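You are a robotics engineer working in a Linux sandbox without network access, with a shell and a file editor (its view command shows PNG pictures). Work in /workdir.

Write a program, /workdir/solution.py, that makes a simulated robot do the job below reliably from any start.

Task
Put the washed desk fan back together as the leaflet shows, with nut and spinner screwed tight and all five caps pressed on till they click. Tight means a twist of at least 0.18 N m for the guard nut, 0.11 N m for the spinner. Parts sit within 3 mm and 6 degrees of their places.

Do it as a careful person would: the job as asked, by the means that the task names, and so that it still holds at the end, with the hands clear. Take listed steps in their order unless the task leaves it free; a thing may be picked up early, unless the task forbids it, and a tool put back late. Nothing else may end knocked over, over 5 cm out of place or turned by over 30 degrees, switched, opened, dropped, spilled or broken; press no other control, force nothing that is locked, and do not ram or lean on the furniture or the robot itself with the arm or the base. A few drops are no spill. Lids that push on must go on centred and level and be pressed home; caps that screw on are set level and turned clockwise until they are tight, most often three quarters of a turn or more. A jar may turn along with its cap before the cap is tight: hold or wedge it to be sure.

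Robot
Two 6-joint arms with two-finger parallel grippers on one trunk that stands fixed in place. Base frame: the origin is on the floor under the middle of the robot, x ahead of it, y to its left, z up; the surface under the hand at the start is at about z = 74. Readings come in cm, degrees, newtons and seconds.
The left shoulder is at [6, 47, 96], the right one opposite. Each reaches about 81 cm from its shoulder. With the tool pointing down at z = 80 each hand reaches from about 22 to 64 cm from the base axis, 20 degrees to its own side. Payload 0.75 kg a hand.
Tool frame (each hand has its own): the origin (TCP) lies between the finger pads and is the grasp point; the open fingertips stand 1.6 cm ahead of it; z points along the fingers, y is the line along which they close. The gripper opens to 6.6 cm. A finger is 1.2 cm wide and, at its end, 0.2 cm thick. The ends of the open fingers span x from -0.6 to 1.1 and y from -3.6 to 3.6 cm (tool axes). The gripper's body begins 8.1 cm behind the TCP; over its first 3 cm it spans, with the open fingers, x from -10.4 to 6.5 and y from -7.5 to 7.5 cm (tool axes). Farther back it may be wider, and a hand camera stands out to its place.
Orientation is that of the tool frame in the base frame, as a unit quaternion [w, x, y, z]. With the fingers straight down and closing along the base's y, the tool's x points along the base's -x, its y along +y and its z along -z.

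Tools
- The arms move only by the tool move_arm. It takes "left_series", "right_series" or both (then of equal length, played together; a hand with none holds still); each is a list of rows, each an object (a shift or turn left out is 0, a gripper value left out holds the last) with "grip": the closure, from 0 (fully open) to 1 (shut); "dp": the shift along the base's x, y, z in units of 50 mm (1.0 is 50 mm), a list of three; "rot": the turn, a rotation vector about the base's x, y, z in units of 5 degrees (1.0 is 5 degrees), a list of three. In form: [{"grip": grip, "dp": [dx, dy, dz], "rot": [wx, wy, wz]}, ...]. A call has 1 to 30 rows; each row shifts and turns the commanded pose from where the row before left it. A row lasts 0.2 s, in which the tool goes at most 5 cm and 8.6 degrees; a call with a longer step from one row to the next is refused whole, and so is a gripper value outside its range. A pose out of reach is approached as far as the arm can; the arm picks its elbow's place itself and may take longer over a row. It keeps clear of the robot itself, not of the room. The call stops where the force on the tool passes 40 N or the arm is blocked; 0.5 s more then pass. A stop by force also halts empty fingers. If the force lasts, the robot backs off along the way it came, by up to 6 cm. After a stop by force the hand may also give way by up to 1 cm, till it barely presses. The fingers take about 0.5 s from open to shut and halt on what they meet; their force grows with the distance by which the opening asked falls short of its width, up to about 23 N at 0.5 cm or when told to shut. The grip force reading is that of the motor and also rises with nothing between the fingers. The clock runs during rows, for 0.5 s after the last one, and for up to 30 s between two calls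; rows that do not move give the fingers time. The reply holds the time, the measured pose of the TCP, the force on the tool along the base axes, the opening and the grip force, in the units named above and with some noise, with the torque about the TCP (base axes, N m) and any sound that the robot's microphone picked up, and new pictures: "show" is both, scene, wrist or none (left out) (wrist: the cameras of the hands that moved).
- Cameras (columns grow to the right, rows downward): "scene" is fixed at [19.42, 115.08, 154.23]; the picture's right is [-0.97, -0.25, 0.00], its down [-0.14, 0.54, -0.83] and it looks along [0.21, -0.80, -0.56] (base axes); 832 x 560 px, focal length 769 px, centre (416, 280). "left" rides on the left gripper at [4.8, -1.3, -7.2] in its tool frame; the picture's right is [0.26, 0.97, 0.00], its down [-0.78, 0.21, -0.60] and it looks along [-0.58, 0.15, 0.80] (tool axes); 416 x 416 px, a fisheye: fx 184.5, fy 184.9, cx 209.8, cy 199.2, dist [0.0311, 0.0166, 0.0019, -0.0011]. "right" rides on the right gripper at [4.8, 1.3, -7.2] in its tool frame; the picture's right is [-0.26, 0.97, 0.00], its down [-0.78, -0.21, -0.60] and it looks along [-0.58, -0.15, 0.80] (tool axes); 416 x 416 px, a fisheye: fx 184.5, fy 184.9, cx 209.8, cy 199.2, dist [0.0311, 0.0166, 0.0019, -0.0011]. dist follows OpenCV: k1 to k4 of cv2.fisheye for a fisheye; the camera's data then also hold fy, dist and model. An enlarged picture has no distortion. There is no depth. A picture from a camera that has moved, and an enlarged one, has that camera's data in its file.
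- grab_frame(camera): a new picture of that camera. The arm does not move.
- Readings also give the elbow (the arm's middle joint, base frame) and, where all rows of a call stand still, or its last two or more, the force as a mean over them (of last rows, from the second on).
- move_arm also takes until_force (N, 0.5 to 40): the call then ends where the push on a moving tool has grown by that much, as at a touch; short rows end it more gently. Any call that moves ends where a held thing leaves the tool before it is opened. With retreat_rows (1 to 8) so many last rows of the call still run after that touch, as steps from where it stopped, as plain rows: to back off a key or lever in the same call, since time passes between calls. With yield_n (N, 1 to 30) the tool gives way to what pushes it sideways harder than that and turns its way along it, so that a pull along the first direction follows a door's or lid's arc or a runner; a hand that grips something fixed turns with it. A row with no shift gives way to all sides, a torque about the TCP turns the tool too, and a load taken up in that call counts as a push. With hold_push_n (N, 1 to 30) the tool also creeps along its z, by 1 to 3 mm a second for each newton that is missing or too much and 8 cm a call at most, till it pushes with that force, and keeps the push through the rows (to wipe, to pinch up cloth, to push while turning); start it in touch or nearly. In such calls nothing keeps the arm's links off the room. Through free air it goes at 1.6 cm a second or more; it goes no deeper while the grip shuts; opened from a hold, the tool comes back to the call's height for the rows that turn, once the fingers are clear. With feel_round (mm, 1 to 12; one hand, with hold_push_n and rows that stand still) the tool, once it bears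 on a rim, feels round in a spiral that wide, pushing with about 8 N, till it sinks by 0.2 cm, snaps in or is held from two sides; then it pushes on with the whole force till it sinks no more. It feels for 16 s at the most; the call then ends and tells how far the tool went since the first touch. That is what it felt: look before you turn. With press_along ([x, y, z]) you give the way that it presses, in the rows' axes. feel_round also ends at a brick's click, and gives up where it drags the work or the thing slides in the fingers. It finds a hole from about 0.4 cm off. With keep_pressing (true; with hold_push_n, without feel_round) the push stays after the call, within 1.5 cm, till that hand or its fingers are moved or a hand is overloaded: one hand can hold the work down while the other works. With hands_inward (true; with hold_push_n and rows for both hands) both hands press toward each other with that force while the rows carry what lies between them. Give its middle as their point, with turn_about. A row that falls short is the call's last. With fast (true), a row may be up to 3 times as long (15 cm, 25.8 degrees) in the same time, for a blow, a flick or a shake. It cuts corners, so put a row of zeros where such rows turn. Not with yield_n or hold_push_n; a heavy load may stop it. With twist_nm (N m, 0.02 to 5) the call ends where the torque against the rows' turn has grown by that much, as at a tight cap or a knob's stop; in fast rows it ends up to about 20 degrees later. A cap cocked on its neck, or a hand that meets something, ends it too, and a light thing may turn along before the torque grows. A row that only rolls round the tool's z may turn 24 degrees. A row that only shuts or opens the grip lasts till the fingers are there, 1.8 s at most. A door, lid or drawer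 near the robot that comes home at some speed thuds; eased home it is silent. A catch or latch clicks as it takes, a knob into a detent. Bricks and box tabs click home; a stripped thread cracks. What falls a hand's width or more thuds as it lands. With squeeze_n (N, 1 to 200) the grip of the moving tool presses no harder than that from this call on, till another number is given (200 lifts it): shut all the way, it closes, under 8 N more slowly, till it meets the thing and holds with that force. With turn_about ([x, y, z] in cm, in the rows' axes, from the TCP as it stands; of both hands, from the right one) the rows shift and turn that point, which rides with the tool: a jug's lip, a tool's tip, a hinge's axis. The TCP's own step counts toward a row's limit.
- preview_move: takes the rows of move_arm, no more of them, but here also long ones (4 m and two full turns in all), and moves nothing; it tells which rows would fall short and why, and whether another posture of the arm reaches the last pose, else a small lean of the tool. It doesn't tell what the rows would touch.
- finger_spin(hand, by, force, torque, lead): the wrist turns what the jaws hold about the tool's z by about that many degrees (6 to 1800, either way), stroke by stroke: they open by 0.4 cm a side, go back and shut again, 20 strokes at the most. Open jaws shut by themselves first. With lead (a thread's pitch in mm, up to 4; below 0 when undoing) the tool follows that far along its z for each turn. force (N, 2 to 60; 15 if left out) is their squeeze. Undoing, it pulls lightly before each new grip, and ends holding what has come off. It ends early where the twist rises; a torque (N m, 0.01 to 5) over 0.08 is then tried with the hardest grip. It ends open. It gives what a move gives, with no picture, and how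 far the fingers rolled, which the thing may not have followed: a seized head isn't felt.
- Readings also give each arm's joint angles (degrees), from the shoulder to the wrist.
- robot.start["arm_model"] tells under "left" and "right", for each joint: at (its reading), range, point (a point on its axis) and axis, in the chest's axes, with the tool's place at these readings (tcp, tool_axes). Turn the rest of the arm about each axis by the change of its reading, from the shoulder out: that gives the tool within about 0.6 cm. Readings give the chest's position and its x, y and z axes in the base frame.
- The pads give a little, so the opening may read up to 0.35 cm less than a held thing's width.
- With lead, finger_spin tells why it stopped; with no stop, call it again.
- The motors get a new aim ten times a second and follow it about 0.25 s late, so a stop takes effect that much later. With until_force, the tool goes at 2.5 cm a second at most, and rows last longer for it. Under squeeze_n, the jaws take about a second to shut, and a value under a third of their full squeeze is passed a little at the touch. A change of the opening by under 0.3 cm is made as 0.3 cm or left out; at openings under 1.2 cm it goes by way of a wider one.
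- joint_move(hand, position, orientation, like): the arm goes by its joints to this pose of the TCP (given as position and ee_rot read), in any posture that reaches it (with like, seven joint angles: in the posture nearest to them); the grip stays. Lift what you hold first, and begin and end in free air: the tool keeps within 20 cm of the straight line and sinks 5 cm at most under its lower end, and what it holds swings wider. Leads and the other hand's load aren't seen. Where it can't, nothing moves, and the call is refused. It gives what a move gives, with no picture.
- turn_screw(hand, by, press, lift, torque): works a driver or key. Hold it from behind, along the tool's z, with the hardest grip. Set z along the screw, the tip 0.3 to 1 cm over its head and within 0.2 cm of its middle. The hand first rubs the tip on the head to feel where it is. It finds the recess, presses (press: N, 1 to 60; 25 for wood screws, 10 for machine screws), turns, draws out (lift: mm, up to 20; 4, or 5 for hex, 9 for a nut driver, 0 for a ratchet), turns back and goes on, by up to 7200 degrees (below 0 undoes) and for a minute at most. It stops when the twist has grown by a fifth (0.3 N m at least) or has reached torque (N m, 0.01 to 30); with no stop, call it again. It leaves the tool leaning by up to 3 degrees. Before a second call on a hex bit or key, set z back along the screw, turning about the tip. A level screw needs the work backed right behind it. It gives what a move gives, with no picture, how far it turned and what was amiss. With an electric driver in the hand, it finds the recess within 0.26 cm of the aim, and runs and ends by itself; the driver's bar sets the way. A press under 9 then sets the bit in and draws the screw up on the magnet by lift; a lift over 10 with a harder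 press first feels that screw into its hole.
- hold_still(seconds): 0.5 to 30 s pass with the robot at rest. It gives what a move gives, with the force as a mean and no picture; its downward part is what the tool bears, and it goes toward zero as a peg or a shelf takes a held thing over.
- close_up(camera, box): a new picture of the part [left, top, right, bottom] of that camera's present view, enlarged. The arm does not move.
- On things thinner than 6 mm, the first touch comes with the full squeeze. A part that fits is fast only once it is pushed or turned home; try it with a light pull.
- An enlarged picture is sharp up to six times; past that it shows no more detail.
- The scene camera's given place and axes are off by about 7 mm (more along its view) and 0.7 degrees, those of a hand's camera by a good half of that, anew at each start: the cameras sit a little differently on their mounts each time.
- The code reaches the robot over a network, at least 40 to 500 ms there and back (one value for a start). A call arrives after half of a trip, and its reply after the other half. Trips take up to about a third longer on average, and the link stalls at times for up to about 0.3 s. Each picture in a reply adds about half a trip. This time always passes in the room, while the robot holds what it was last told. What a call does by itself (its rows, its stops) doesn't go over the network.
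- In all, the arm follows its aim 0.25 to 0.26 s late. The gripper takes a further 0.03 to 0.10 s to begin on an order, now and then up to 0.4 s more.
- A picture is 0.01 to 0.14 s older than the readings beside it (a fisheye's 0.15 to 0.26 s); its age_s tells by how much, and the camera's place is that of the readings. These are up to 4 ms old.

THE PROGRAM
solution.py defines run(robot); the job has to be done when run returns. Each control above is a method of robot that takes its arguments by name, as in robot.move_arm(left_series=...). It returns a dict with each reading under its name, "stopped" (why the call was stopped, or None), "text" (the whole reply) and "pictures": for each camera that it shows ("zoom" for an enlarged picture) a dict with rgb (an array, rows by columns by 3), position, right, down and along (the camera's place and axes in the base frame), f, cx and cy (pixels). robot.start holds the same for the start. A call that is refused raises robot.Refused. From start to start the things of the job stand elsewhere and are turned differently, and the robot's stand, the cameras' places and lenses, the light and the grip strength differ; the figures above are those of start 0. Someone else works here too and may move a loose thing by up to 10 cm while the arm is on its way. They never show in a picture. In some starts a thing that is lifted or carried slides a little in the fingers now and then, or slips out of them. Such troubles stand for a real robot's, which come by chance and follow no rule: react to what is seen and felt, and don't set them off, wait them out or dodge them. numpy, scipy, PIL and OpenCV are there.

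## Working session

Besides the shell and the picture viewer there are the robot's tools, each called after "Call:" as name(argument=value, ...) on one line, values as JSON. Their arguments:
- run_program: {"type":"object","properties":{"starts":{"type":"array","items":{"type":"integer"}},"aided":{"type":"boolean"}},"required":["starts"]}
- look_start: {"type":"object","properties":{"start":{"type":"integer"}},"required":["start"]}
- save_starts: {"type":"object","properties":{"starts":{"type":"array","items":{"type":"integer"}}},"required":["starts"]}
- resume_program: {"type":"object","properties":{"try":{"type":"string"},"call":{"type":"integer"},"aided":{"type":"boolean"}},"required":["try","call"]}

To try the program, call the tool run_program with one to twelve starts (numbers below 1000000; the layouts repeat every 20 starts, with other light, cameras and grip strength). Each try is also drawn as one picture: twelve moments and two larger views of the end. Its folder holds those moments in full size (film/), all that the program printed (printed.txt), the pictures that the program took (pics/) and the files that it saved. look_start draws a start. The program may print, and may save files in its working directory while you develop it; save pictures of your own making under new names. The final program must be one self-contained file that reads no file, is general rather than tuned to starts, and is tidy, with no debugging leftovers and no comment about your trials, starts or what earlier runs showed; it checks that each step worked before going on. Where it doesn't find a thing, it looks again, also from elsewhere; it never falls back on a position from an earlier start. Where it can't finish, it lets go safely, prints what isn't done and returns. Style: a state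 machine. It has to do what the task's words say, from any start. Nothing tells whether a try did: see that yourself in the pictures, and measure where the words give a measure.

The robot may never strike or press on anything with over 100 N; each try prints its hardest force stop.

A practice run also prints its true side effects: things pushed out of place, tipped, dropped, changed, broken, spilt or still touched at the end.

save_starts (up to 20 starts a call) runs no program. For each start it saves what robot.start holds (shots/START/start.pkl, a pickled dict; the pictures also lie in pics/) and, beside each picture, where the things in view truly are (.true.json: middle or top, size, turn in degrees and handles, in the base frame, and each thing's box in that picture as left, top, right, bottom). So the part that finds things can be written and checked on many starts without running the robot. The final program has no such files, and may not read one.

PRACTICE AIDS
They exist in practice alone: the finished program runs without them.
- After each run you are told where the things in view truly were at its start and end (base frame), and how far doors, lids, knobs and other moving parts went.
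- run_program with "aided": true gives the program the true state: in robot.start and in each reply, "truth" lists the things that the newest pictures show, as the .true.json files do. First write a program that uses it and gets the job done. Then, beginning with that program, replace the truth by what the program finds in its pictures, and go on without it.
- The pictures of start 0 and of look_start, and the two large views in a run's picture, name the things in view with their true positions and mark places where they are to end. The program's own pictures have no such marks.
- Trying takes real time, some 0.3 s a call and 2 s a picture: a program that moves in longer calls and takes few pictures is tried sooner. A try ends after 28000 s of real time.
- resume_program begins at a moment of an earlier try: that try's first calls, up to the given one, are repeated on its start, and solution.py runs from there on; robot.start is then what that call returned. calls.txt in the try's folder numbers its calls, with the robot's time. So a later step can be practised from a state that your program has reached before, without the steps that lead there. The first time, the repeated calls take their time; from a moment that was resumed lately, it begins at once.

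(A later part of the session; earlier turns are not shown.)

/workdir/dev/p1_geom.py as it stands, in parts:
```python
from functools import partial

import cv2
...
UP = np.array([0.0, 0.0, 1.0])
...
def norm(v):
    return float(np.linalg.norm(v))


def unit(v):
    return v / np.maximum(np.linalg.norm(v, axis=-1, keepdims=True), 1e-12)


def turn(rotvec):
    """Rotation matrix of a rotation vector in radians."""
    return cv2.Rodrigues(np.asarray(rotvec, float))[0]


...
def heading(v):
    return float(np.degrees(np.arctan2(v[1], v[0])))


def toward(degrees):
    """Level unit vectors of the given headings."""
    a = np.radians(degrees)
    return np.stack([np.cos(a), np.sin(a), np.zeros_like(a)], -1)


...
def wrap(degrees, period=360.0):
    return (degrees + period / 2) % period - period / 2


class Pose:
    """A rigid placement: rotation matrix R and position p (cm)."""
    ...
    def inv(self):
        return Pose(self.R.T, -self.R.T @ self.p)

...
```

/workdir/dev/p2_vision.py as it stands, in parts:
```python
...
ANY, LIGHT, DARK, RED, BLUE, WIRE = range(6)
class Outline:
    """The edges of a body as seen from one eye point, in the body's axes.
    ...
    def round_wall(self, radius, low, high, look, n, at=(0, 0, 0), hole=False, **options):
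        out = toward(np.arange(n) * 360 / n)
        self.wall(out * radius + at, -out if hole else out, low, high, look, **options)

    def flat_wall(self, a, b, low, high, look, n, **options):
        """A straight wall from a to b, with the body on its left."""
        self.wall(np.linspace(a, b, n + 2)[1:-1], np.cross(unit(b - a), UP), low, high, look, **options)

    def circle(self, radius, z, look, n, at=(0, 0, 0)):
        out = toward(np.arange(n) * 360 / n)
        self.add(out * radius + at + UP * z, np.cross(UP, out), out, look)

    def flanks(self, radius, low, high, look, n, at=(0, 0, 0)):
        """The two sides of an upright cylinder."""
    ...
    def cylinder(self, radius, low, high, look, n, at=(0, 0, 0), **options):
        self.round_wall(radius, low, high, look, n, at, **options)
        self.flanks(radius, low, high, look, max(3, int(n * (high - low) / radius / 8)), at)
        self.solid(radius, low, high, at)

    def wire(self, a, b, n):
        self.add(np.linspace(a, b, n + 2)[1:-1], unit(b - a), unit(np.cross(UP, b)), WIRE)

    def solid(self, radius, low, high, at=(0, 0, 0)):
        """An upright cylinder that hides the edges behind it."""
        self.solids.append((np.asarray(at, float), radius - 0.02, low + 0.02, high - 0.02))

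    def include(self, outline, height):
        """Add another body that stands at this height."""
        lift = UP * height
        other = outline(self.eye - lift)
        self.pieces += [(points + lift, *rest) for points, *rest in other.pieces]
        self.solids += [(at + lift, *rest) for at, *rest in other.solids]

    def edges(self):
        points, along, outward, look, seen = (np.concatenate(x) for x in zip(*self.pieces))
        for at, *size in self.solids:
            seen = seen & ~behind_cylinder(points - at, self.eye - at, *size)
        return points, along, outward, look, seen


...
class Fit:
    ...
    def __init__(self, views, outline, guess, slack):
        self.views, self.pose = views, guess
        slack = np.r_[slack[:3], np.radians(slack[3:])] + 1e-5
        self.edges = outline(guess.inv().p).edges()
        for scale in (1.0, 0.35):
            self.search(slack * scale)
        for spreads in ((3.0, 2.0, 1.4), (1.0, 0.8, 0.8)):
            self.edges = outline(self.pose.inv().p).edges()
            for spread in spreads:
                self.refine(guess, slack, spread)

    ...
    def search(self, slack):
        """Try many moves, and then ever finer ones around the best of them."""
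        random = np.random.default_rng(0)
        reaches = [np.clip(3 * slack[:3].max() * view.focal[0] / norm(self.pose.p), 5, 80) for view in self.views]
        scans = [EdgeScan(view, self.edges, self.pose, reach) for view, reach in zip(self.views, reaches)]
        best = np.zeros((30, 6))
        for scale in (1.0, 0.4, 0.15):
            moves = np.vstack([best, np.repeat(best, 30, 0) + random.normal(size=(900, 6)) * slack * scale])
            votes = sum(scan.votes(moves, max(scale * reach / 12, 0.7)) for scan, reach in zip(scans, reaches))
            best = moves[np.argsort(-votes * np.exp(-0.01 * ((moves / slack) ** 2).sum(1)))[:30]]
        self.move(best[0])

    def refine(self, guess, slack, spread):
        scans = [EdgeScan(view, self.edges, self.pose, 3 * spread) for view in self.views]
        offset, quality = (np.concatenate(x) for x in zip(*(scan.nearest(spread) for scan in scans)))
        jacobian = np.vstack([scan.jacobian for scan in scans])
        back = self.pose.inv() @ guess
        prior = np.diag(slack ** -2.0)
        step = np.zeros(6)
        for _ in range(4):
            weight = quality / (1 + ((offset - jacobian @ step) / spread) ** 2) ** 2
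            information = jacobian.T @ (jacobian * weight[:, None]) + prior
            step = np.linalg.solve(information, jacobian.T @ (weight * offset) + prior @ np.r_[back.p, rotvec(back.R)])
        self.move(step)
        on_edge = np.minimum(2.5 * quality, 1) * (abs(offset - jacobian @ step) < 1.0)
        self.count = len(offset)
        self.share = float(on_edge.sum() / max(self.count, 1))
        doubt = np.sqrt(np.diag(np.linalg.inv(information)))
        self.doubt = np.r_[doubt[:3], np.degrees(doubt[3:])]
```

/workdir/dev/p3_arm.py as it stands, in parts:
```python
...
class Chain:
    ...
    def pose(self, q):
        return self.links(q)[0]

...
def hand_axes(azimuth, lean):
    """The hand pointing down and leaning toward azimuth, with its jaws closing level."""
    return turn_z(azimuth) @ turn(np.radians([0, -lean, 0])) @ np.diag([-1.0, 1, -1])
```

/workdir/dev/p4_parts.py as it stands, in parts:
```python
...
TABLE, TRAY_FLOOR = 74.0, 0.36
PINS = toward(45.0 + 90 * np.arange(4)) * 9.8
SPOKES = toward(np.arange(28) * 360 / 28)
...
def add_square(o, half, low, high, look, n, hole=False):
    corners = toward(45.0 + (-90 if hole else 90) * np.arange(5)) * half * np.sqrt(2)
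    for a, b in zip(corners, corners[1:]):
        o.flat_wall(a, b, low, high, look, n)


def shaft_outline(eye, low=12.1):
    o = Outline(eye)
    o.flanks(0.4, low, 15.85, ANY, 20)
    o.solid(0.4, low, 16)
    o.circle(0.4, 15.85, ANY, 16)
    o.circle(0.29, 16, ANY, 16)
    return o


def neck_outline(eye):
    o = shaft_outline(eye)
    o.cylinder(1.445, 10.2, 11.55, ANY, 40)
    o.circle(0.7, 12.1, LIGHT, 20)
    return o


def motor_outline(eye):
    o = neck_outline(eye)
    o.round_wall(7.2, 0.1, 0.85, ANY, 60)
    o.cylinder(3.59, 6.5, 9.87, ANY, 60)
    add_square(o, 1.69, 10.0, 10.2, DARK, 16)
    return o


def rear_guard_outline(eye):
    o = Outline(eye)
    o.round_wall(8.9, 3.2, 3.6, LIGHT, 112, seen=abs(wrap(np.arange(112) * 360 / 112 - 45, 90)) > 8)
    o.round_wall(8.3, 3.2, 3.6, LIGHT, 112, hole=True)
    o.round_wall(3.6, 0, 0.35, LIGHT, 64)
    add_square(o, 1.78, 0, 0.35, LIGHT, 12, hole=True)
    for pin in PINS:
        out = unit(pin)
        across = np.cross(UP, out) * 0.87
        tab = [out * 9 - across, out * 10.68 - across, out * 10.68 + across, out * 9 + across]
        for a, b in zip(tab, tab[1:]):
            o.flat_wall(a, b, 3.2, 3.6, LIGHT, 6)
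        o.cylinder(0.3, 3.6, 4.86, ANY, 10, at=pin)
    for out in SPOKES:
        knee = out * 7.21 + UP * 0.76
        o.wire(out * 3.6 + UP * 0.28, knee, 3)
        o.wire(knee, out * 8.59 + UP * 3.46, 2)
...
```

View /tmp/m.png

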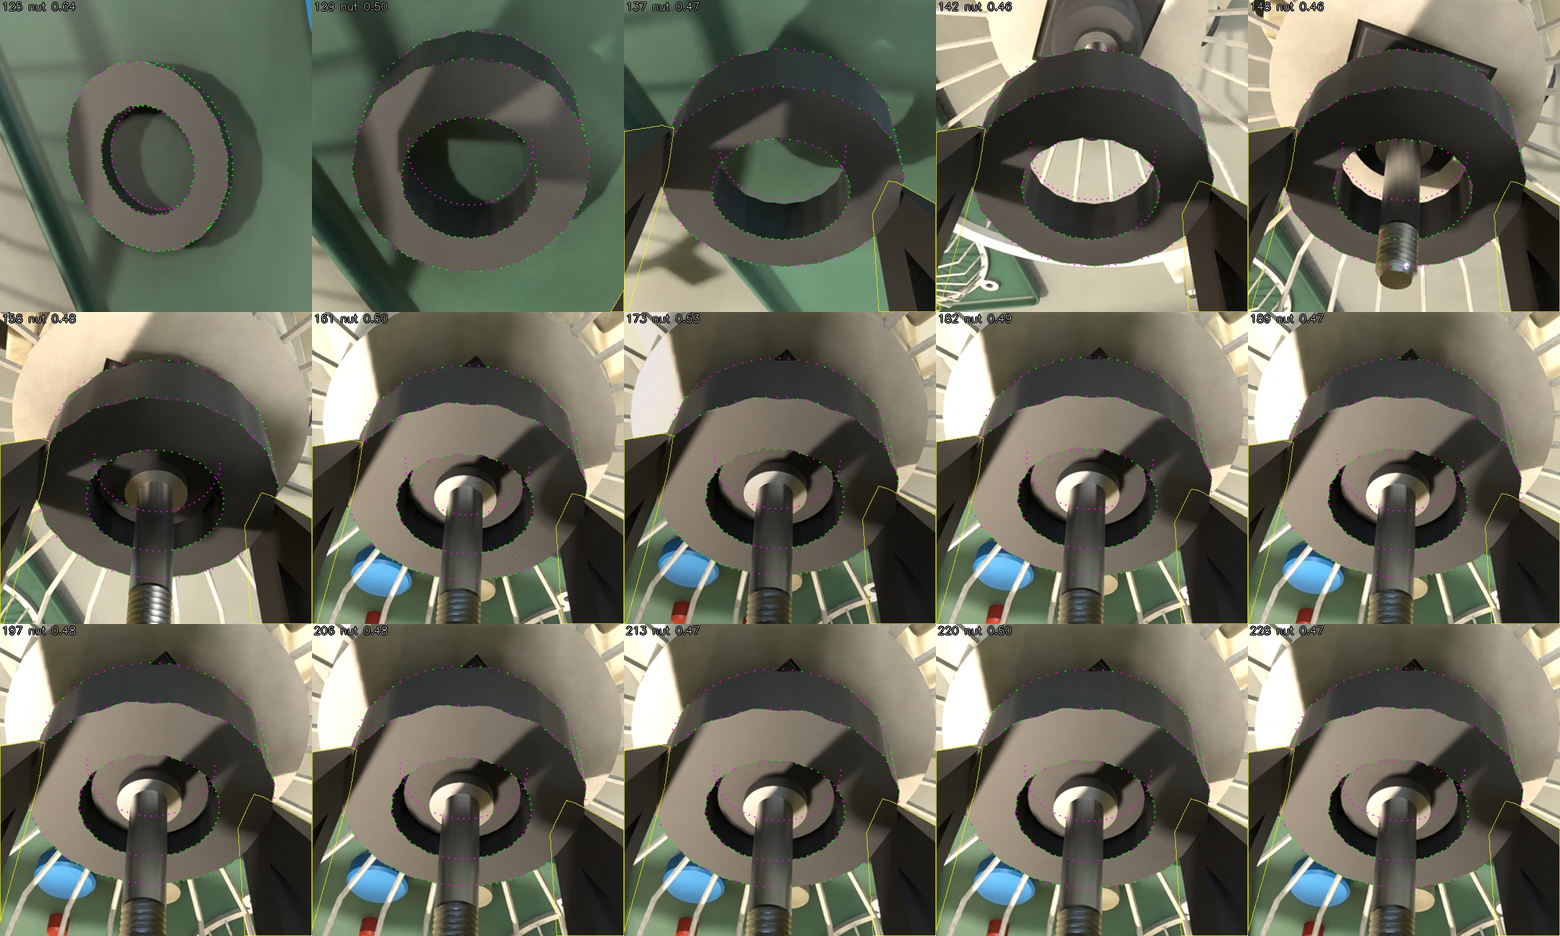

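```bash
cd /workdir/dev; mkdir -p old1; cp p?_*.py old1/
python3 - <<'E'
import re
s=open('p2_vision.py').read()
s=s.replace('''        self.edges = outline(guess.inv().p).edges()
        for scale in (1.0, 0.35):''','''        self.grain = max(0.02 * views[-1].focal[0] / norm(guess.p), 1.0)
        self.edges = outline(guess.inv().p).edges()
        for scale in (1.0, 0.35):''')
s=s.replace("self.refine(guess, slack, spread)","self.refine(guess, slack, spread * self.grain)")
s=s.replace("(abs(offset - jacobian @ step) < 1.0)","(abs(offset - jacobian @ step) < self.grain)")
s=s.replace('''        self.grain = max(0.02 * views[-1].focal[0] / norm(guess.p), 1.0)
        self.edges = outline(guess.inv().p).edges()
''','''        self.edges = outline(guess.inv().p).edges()
        self.distance = norm(guess(self.edges[0].mean(0)))
        self.grain = max(0.022 * views[-1].focal[0] / self.distance, 1.0)
''')
s=s.replace("view.focal[0] / norm(self.pose.p), 5, 80)","view.focal[0] / self.distance, 5, 80)")
open('p2_vision.py','w').write(s)

s=open('p4_parts.py').read()
head=s[:s.index('def shaft_outline')]
open('p4_parts.py','w').write(head+'''def shaft_outline(eye, low=12.1):
    o = Outline(eye)
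    o.flanks(0.4, low, 15.85, ANY, 20)
    o.solid(0.4, low, 16)
    o.circle(0.4, 15.85, ANY, 16)
    o.circle(0.29, 16, ANY, 16)
    return o


def neck_outline(eye):
    o = shaft_outline(eye)
    o.cylinder(1.445, 10.2, 11.55, ANY, 40)
    o.circle(0.7, 12.1, LIGHT, 20)
    return o


def motor_outline(eye):
    o = neck_outline(eye)
    o.round_wall(7.2, 0.1, 0.85, ANY, 60)
    o.cylinder(3.59, 6.5, 9.87, ANY, 60)
    add_square(o, 1.69, 10.0, 10.2, DARK, 16)
    return o


def rim_outline(eye):
    """The ring of the rear guard with its four pins."""
    o = Outline(eye)
    o.round_wall(8.9, 3.2, 3.6, LIGHT, 112, seen=abs(wrap(np.arange(112) * 360 / 112 - 45, 90)) > 8)
    o.round_wall(8.3, 3.2, 3.6, LIGHT, 112, hole=True)
    for pin in PINS:
        out = unit(pin)
        across = np.cross(UP, out) * 0.87
        tab = [out * 9 - across, out * 10.68 - across, out * 10.68 + across, out * 9 + across]
        for a, b in zip(tab, tab[1:]):
            o.flat_wall(a, b, 3.2, 3.6, LIGHT, 6)
        o.cylinder(0.3, 3.6, 4.86, ANY, 10, at=pin)
    return o


def rear_guard_outline(eye):
    o = rim_outline(eye)
    o.round_wall(3.6, 0, 0.35, LIGHT, 64)
    add_square(o, 1.78, 0, 0.35, LIGHT, 12, hole=True)
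    for out in SPOKES:
        knee = out * 7.21 + UP * 0.76
        o.wire(out * 3.6 + UP * 0.28, knee, 3)
        o.wire(knee, out * 8.59 + UP * 3.46, 2)
    return o


def hub_outline(eye):
    """The middle of the front guard."""
    o = Outline(eye)
    o.cylinder(2.4, 3.4, 3.7, LIGHT, 56)
    o.cylinder(1.6, 3.7, 4.58, ANY, 40)
    return o


def front_guard_outline(eye):
    o = hub_outline(eye)
    o.round_wall(8.9, 0, 0.4, LIGHT, 112, seen=abs(wrap(np.arange(112) * 360 / 112 - 45, 90)) > 6)
    o.round_wall(8.3, 0, 0.4, LIGHT, 112, hole=True)
    for pin in PINS:
        o.round_wall(0.9, 0, 0.4, LIGHT, 20, at=pin, seen=abs(wrap(np.arange(20) * 18 - heading(pin))) < 130)
        o.round_wall(0.385, 0, 0.4, LIGHT, 10, at=pin, hole=True)
    for out in SPOKES:
        knee = out * 7.39 + UP * 2.75
        o.wire(out * 2.4 + UP * 3.59, knee, 4)
        o.wire(knee, out * 8.7 + UP * 0.38, 2)
    return o


def pin_outline(eye):
    """What stands out of an eyelet."""
    o = Outline(eye)
    o.flanks(0.3, 14.0, 14.86, ANY, 16)
    o.solid(0.3, 14.0, 14.9)
    o.circle(0.3, 14.86, ANY, 20)
    o.circle(0.2, 15.0, ANY, 16)
    return o


def nut_outline(eye):
    o = Outline(eye)
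    o.round_wall(2.57, 0, 1.36, ANY, 90)
    o.flanks(2.57, 0, 1.36, ANY, 5)
    o.circle(1.48, 1.36, ANY, 60)
    return o


def rotor_outline(eye):
    o = Outline(eye)
    o.cylinder(1.7, 0, 2.65, ANY, 60)
    o.circle(1.5, 2.8, ANY, 50)
    o.circle(0.43, 2.8, DARK, 30)
    return o


def spinner_outline(eye):
    o = Outline(eye)
    o.cylinder(1.4, 0, 1.5, ANY, 80)
    return o


def locking_cap_outline(eye):
    o = Outline(eye)
    o.cylinder(0.85, 0, 1.33, RED, 60)
    o.circle(0.65, 1.5, ANY, 40)
    return o


def centre_cap_outline(eye):
    o = Outline(eye)
    o.cylinder(2.1, 0, 1.2, BLUE, 90)
    o.circle(1.92, 1.38, ANY, 60)
    return o


def stack(*bodies):
    """The outline of bodies above one another, each given by its outline and its height."""
    def outline(eye):
        o = Outline(eye)
        for body in bodies:
            o.include(*body)
        return o
    return outline


def columns(*sizes, at=((0, 0),)):
    """Upright columns (x, y, top, radius) of these sizes (top, radius) at these places."""
    return [[*place[:2], *size] for place in at for size in sizes]


def grasp_pose(point, azimuth, lean):
    """The hand with its pads across the upright line through point, and its lowest corner at that height."""
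    axes = hand_axes(azimuth, lean)
    on_line, lowest = axes @ [0.33 + 0.012 * lean, 0, 1.6], axes @ [0.82, 0, 1.6]
    return Pose(axes, point - [on_line[0], on_line[1], lowest[2]])


def middle_grasps(height, azimuths=(0,)):
    return [grasp_pose(UP * height, azimuth, lean) for azimuth in azimuths for lean in range(6, 51, 4)]


def rim_grasps():
    """Grasps on the rear guard's ring, between two spokes and away from the pins."""
    angles = (np.arange(-2, 2) + 0.5) * 360 / 28
    return [grasp_pose(toward(angle) * 8.6 + UP * 2.7, angle - 90, 0) for angle in angles]


@dataclass
class Sign:
    """How a part stands out from above: at the height level, cue is higher by clear in the band inner than in outer."""
    cue: Callable
    level: float
    inner: tuple
    outer: tuple
    clear: float


@dataclass(eq=False)
class Part:
    """A kind of part. Its grasps are poses of the hand in its axes, where it is as wide as width.

    A round part looks alike in every turn. Any other does so after a quarter turn, and has its key at that radius.
    """
    name: str
    outline: Callable
    sign: Sign
    columns: list
    width: float
    grasps: list
    key: float = 0.0
    floor: float = TABLE + TRAY_FLOOR

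    @property
    def hull(self):
        rim = toward(np.arange(12) * 30.0) * 1.04 * max(np.hypot(x, y) + radius for x, y, _, radius in self.columns)
        return np.vstack([rim, rim + UP * self.height])

    @property
    def height(self):
        return max(column[2] for column in self.columns)


REAR_GUARD = Part("rear guard", rear_guard_outline, Sign(wiriness, 3.0, (0, 9.2), (10, 12), 0.02),
                  columns((5, 10.5)), 0.6, rim_grasps(), key=2.0)
NUT = Part("guard nut", nut_outline, Sign(dullness, 1.0, (1.6, 2.5), (3.2, 4.0), 0.25),
           columns((1.4, 2.6)), 5.2, middle_grasps(0.3))
ROTOR = Part("rotor", rotor_outline, Sign(blueness, 1.2, (0, 7.0), (7.0, 9.0), 0.2),
             columns((2.8, 7.0)), 3.4, middle_grasps(2.1))
SPINNER = Part("spinner", spinner_outline, Sign(brightness, 0.9, (0, 1.4), (2.0, 2.8), 0.15),
               columns((1.6, 1.4)), 2.8, middle_grasps(0.4))
FRONT_GUARD = Part("front guard", front_guard_outline, Sign(wiriness, 0.8, (0, 9.2), (10, 12), 0.02),
                   columns((4.7, 10.5)), 3.2, middle_grasps(3.9, range(0, 90, 10)), key=9.8)
LOCKING_CAP = Part("locking cap", locking_cap_outline, Sign(redness, 0.8, (0, 0.9), (1.5, 2.3), 0.4),
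                   columns((1.5, 0.85)), 1.7, middle_grasps(0.6))
CENTRE_CAP = Part("centre cap", centre_cap_outline, Sign(blueness, 0.8, (0, 2.1), (2.6, 3.6), 0.3),
                  columns((1.4, 2.1)), 4.2, middle_grasps(0.45))

# The fan as it grows.
MOTOR = Part("fan", motor_outline, Sign(darkness, 10.5, (0, 1.7), (2.6, 3.5), 0.3),
             columns((2.2, 7.2), (10, 4.6), (11.6, 1.5), (16, 0.4)), 0.8, middle_grasps(12.5, range(0, 90, 10)),
             key=2.0, floor=TABLE)
OPEN_FAN = replace(MOTOR, outline=stack((rim_outline, 10)),
                   columns=MOTOR.columns + columns((13.6, 0.8), at=8.4 * SPOKES) + columns((15, 0.5), at=PINS))
BLADED_FAN = replace(OPEN_FAN, sign=replace(ROTOR.sign, level=13.3, clear=0.1),
                     columns=OPEN_FAN.columns + columns((14.3, 7.0)))
SHUT_FAN = replace(BLADED_FAN, outline=stack((front_guard_outline, 13.6)),
                   columns=columns((14, 8.9), (14.7, 8.4), (15.3, 8.1), (15.9, 7.8), (16.5, 7.5), (16.9, 5.5),
                                   (17.3, 2.4), (18.3, 1.6)) + columns((15.5, 0.5), (14, 0.9), at=PINS))


@dataclass
class Step:
    """One picture of the leaflet: part goes onto the fan, where guide is the outline of what takes it.

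    Its underside meets the guide at the height entry, drops to rest, and is then screwed or pressed down to seat.
    """
    part: Part
    fan: Part
    guide: Callable
    entry: float
    rest: float
    seat: float
    fastening: str = ""
    twist: float = 0.0
    pin: tuple = (0, 0, 0)


STEPS = [
    Step(REAR_GUARD, MOTOR, motor_outline, 10.3, 10.0, 10.0),
    Step(NUT, OPEN_FAN, neck_outline, 11.55, 11.15, 10.35, "screw", twist=0.18),
    Step(ROTOR, OPEN_FAN, stack((shaft_outline, 0), (nut_outline, 10.35)), 16.0, 12.15, 12.15),
    Step(SPINNER, BLADED_FAN, stack((shaft_outline, 0), (rotor_outline, 12.15)), 16.0, 15.6, 14.95, "screw", twist=0.11),
    Step(FRONT_GUARD, BLADED_FAN, OPEN_FAN.outline, 15.0, 13.6, 13.6),
    *(Step(LOCKING_CAP, SHUT_FAN, pin_outline, 15.0, 14.5, 14.0, "press", pin=pin) for pin in PINS),
    Step(CENTRE_CAP, SHUT_FAN, stack((hub_outline, 13.6)), 18.3, 17.9, 17.3, "press"),
]
''')
s=open('p1_geom.py').read()
s=s.replace("from functools import partial\n","from dataclasses import dataclass, replace\nfrom functools import partial\nfrom typing import Callable\n")
open('p1_geom.py','w').write(s)
E
grep -n "rotor\|spinner\|cap" ../runs/00[5-8]*/printed.txt | head -5; ls ../runs/00[5-8]*/; python3 --version
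```

```text
../runs/005_start0/:
calls.txt
film
film.png
log.pkl
pics
printed.txt
solution.py

../runs/005_start12/:
calls.txt
film
film.png
log.pkl
pics
printed.txt
solution.py

../runs/005_start8/:
calls.txt
film
film.png
log.pkl
pics
printed.txt
solution.py

../runs/006_start1/:
calls.txt
film
film.png
log.pkl
pics
printed.txt
solution.py

../runs/006_start10/:
calls.txt
film
film.png
log.pkl
pics
printed.txt
solution.py

../runs/006_start14/:
calls.txt
film
film.png
log.pkl
pics
printed.txt
solution.py

../runs/006_start3/:
calls.txt
film
film.png
log.pkl
pics
printed.txt
solution.py

../runs/007_start13/:
calls.txt
film
film.png
log.pkl
pics
printed.txt
solution.py

../runs/007_start4/:
calls.txt
film
film.png
log.pkl
pics
printed.txt
solution.py

../runs/008_start13/:
calls.txt
film
film.png
log.pkl
pics
printed.txt
solution.py
Python 3.13.15
```

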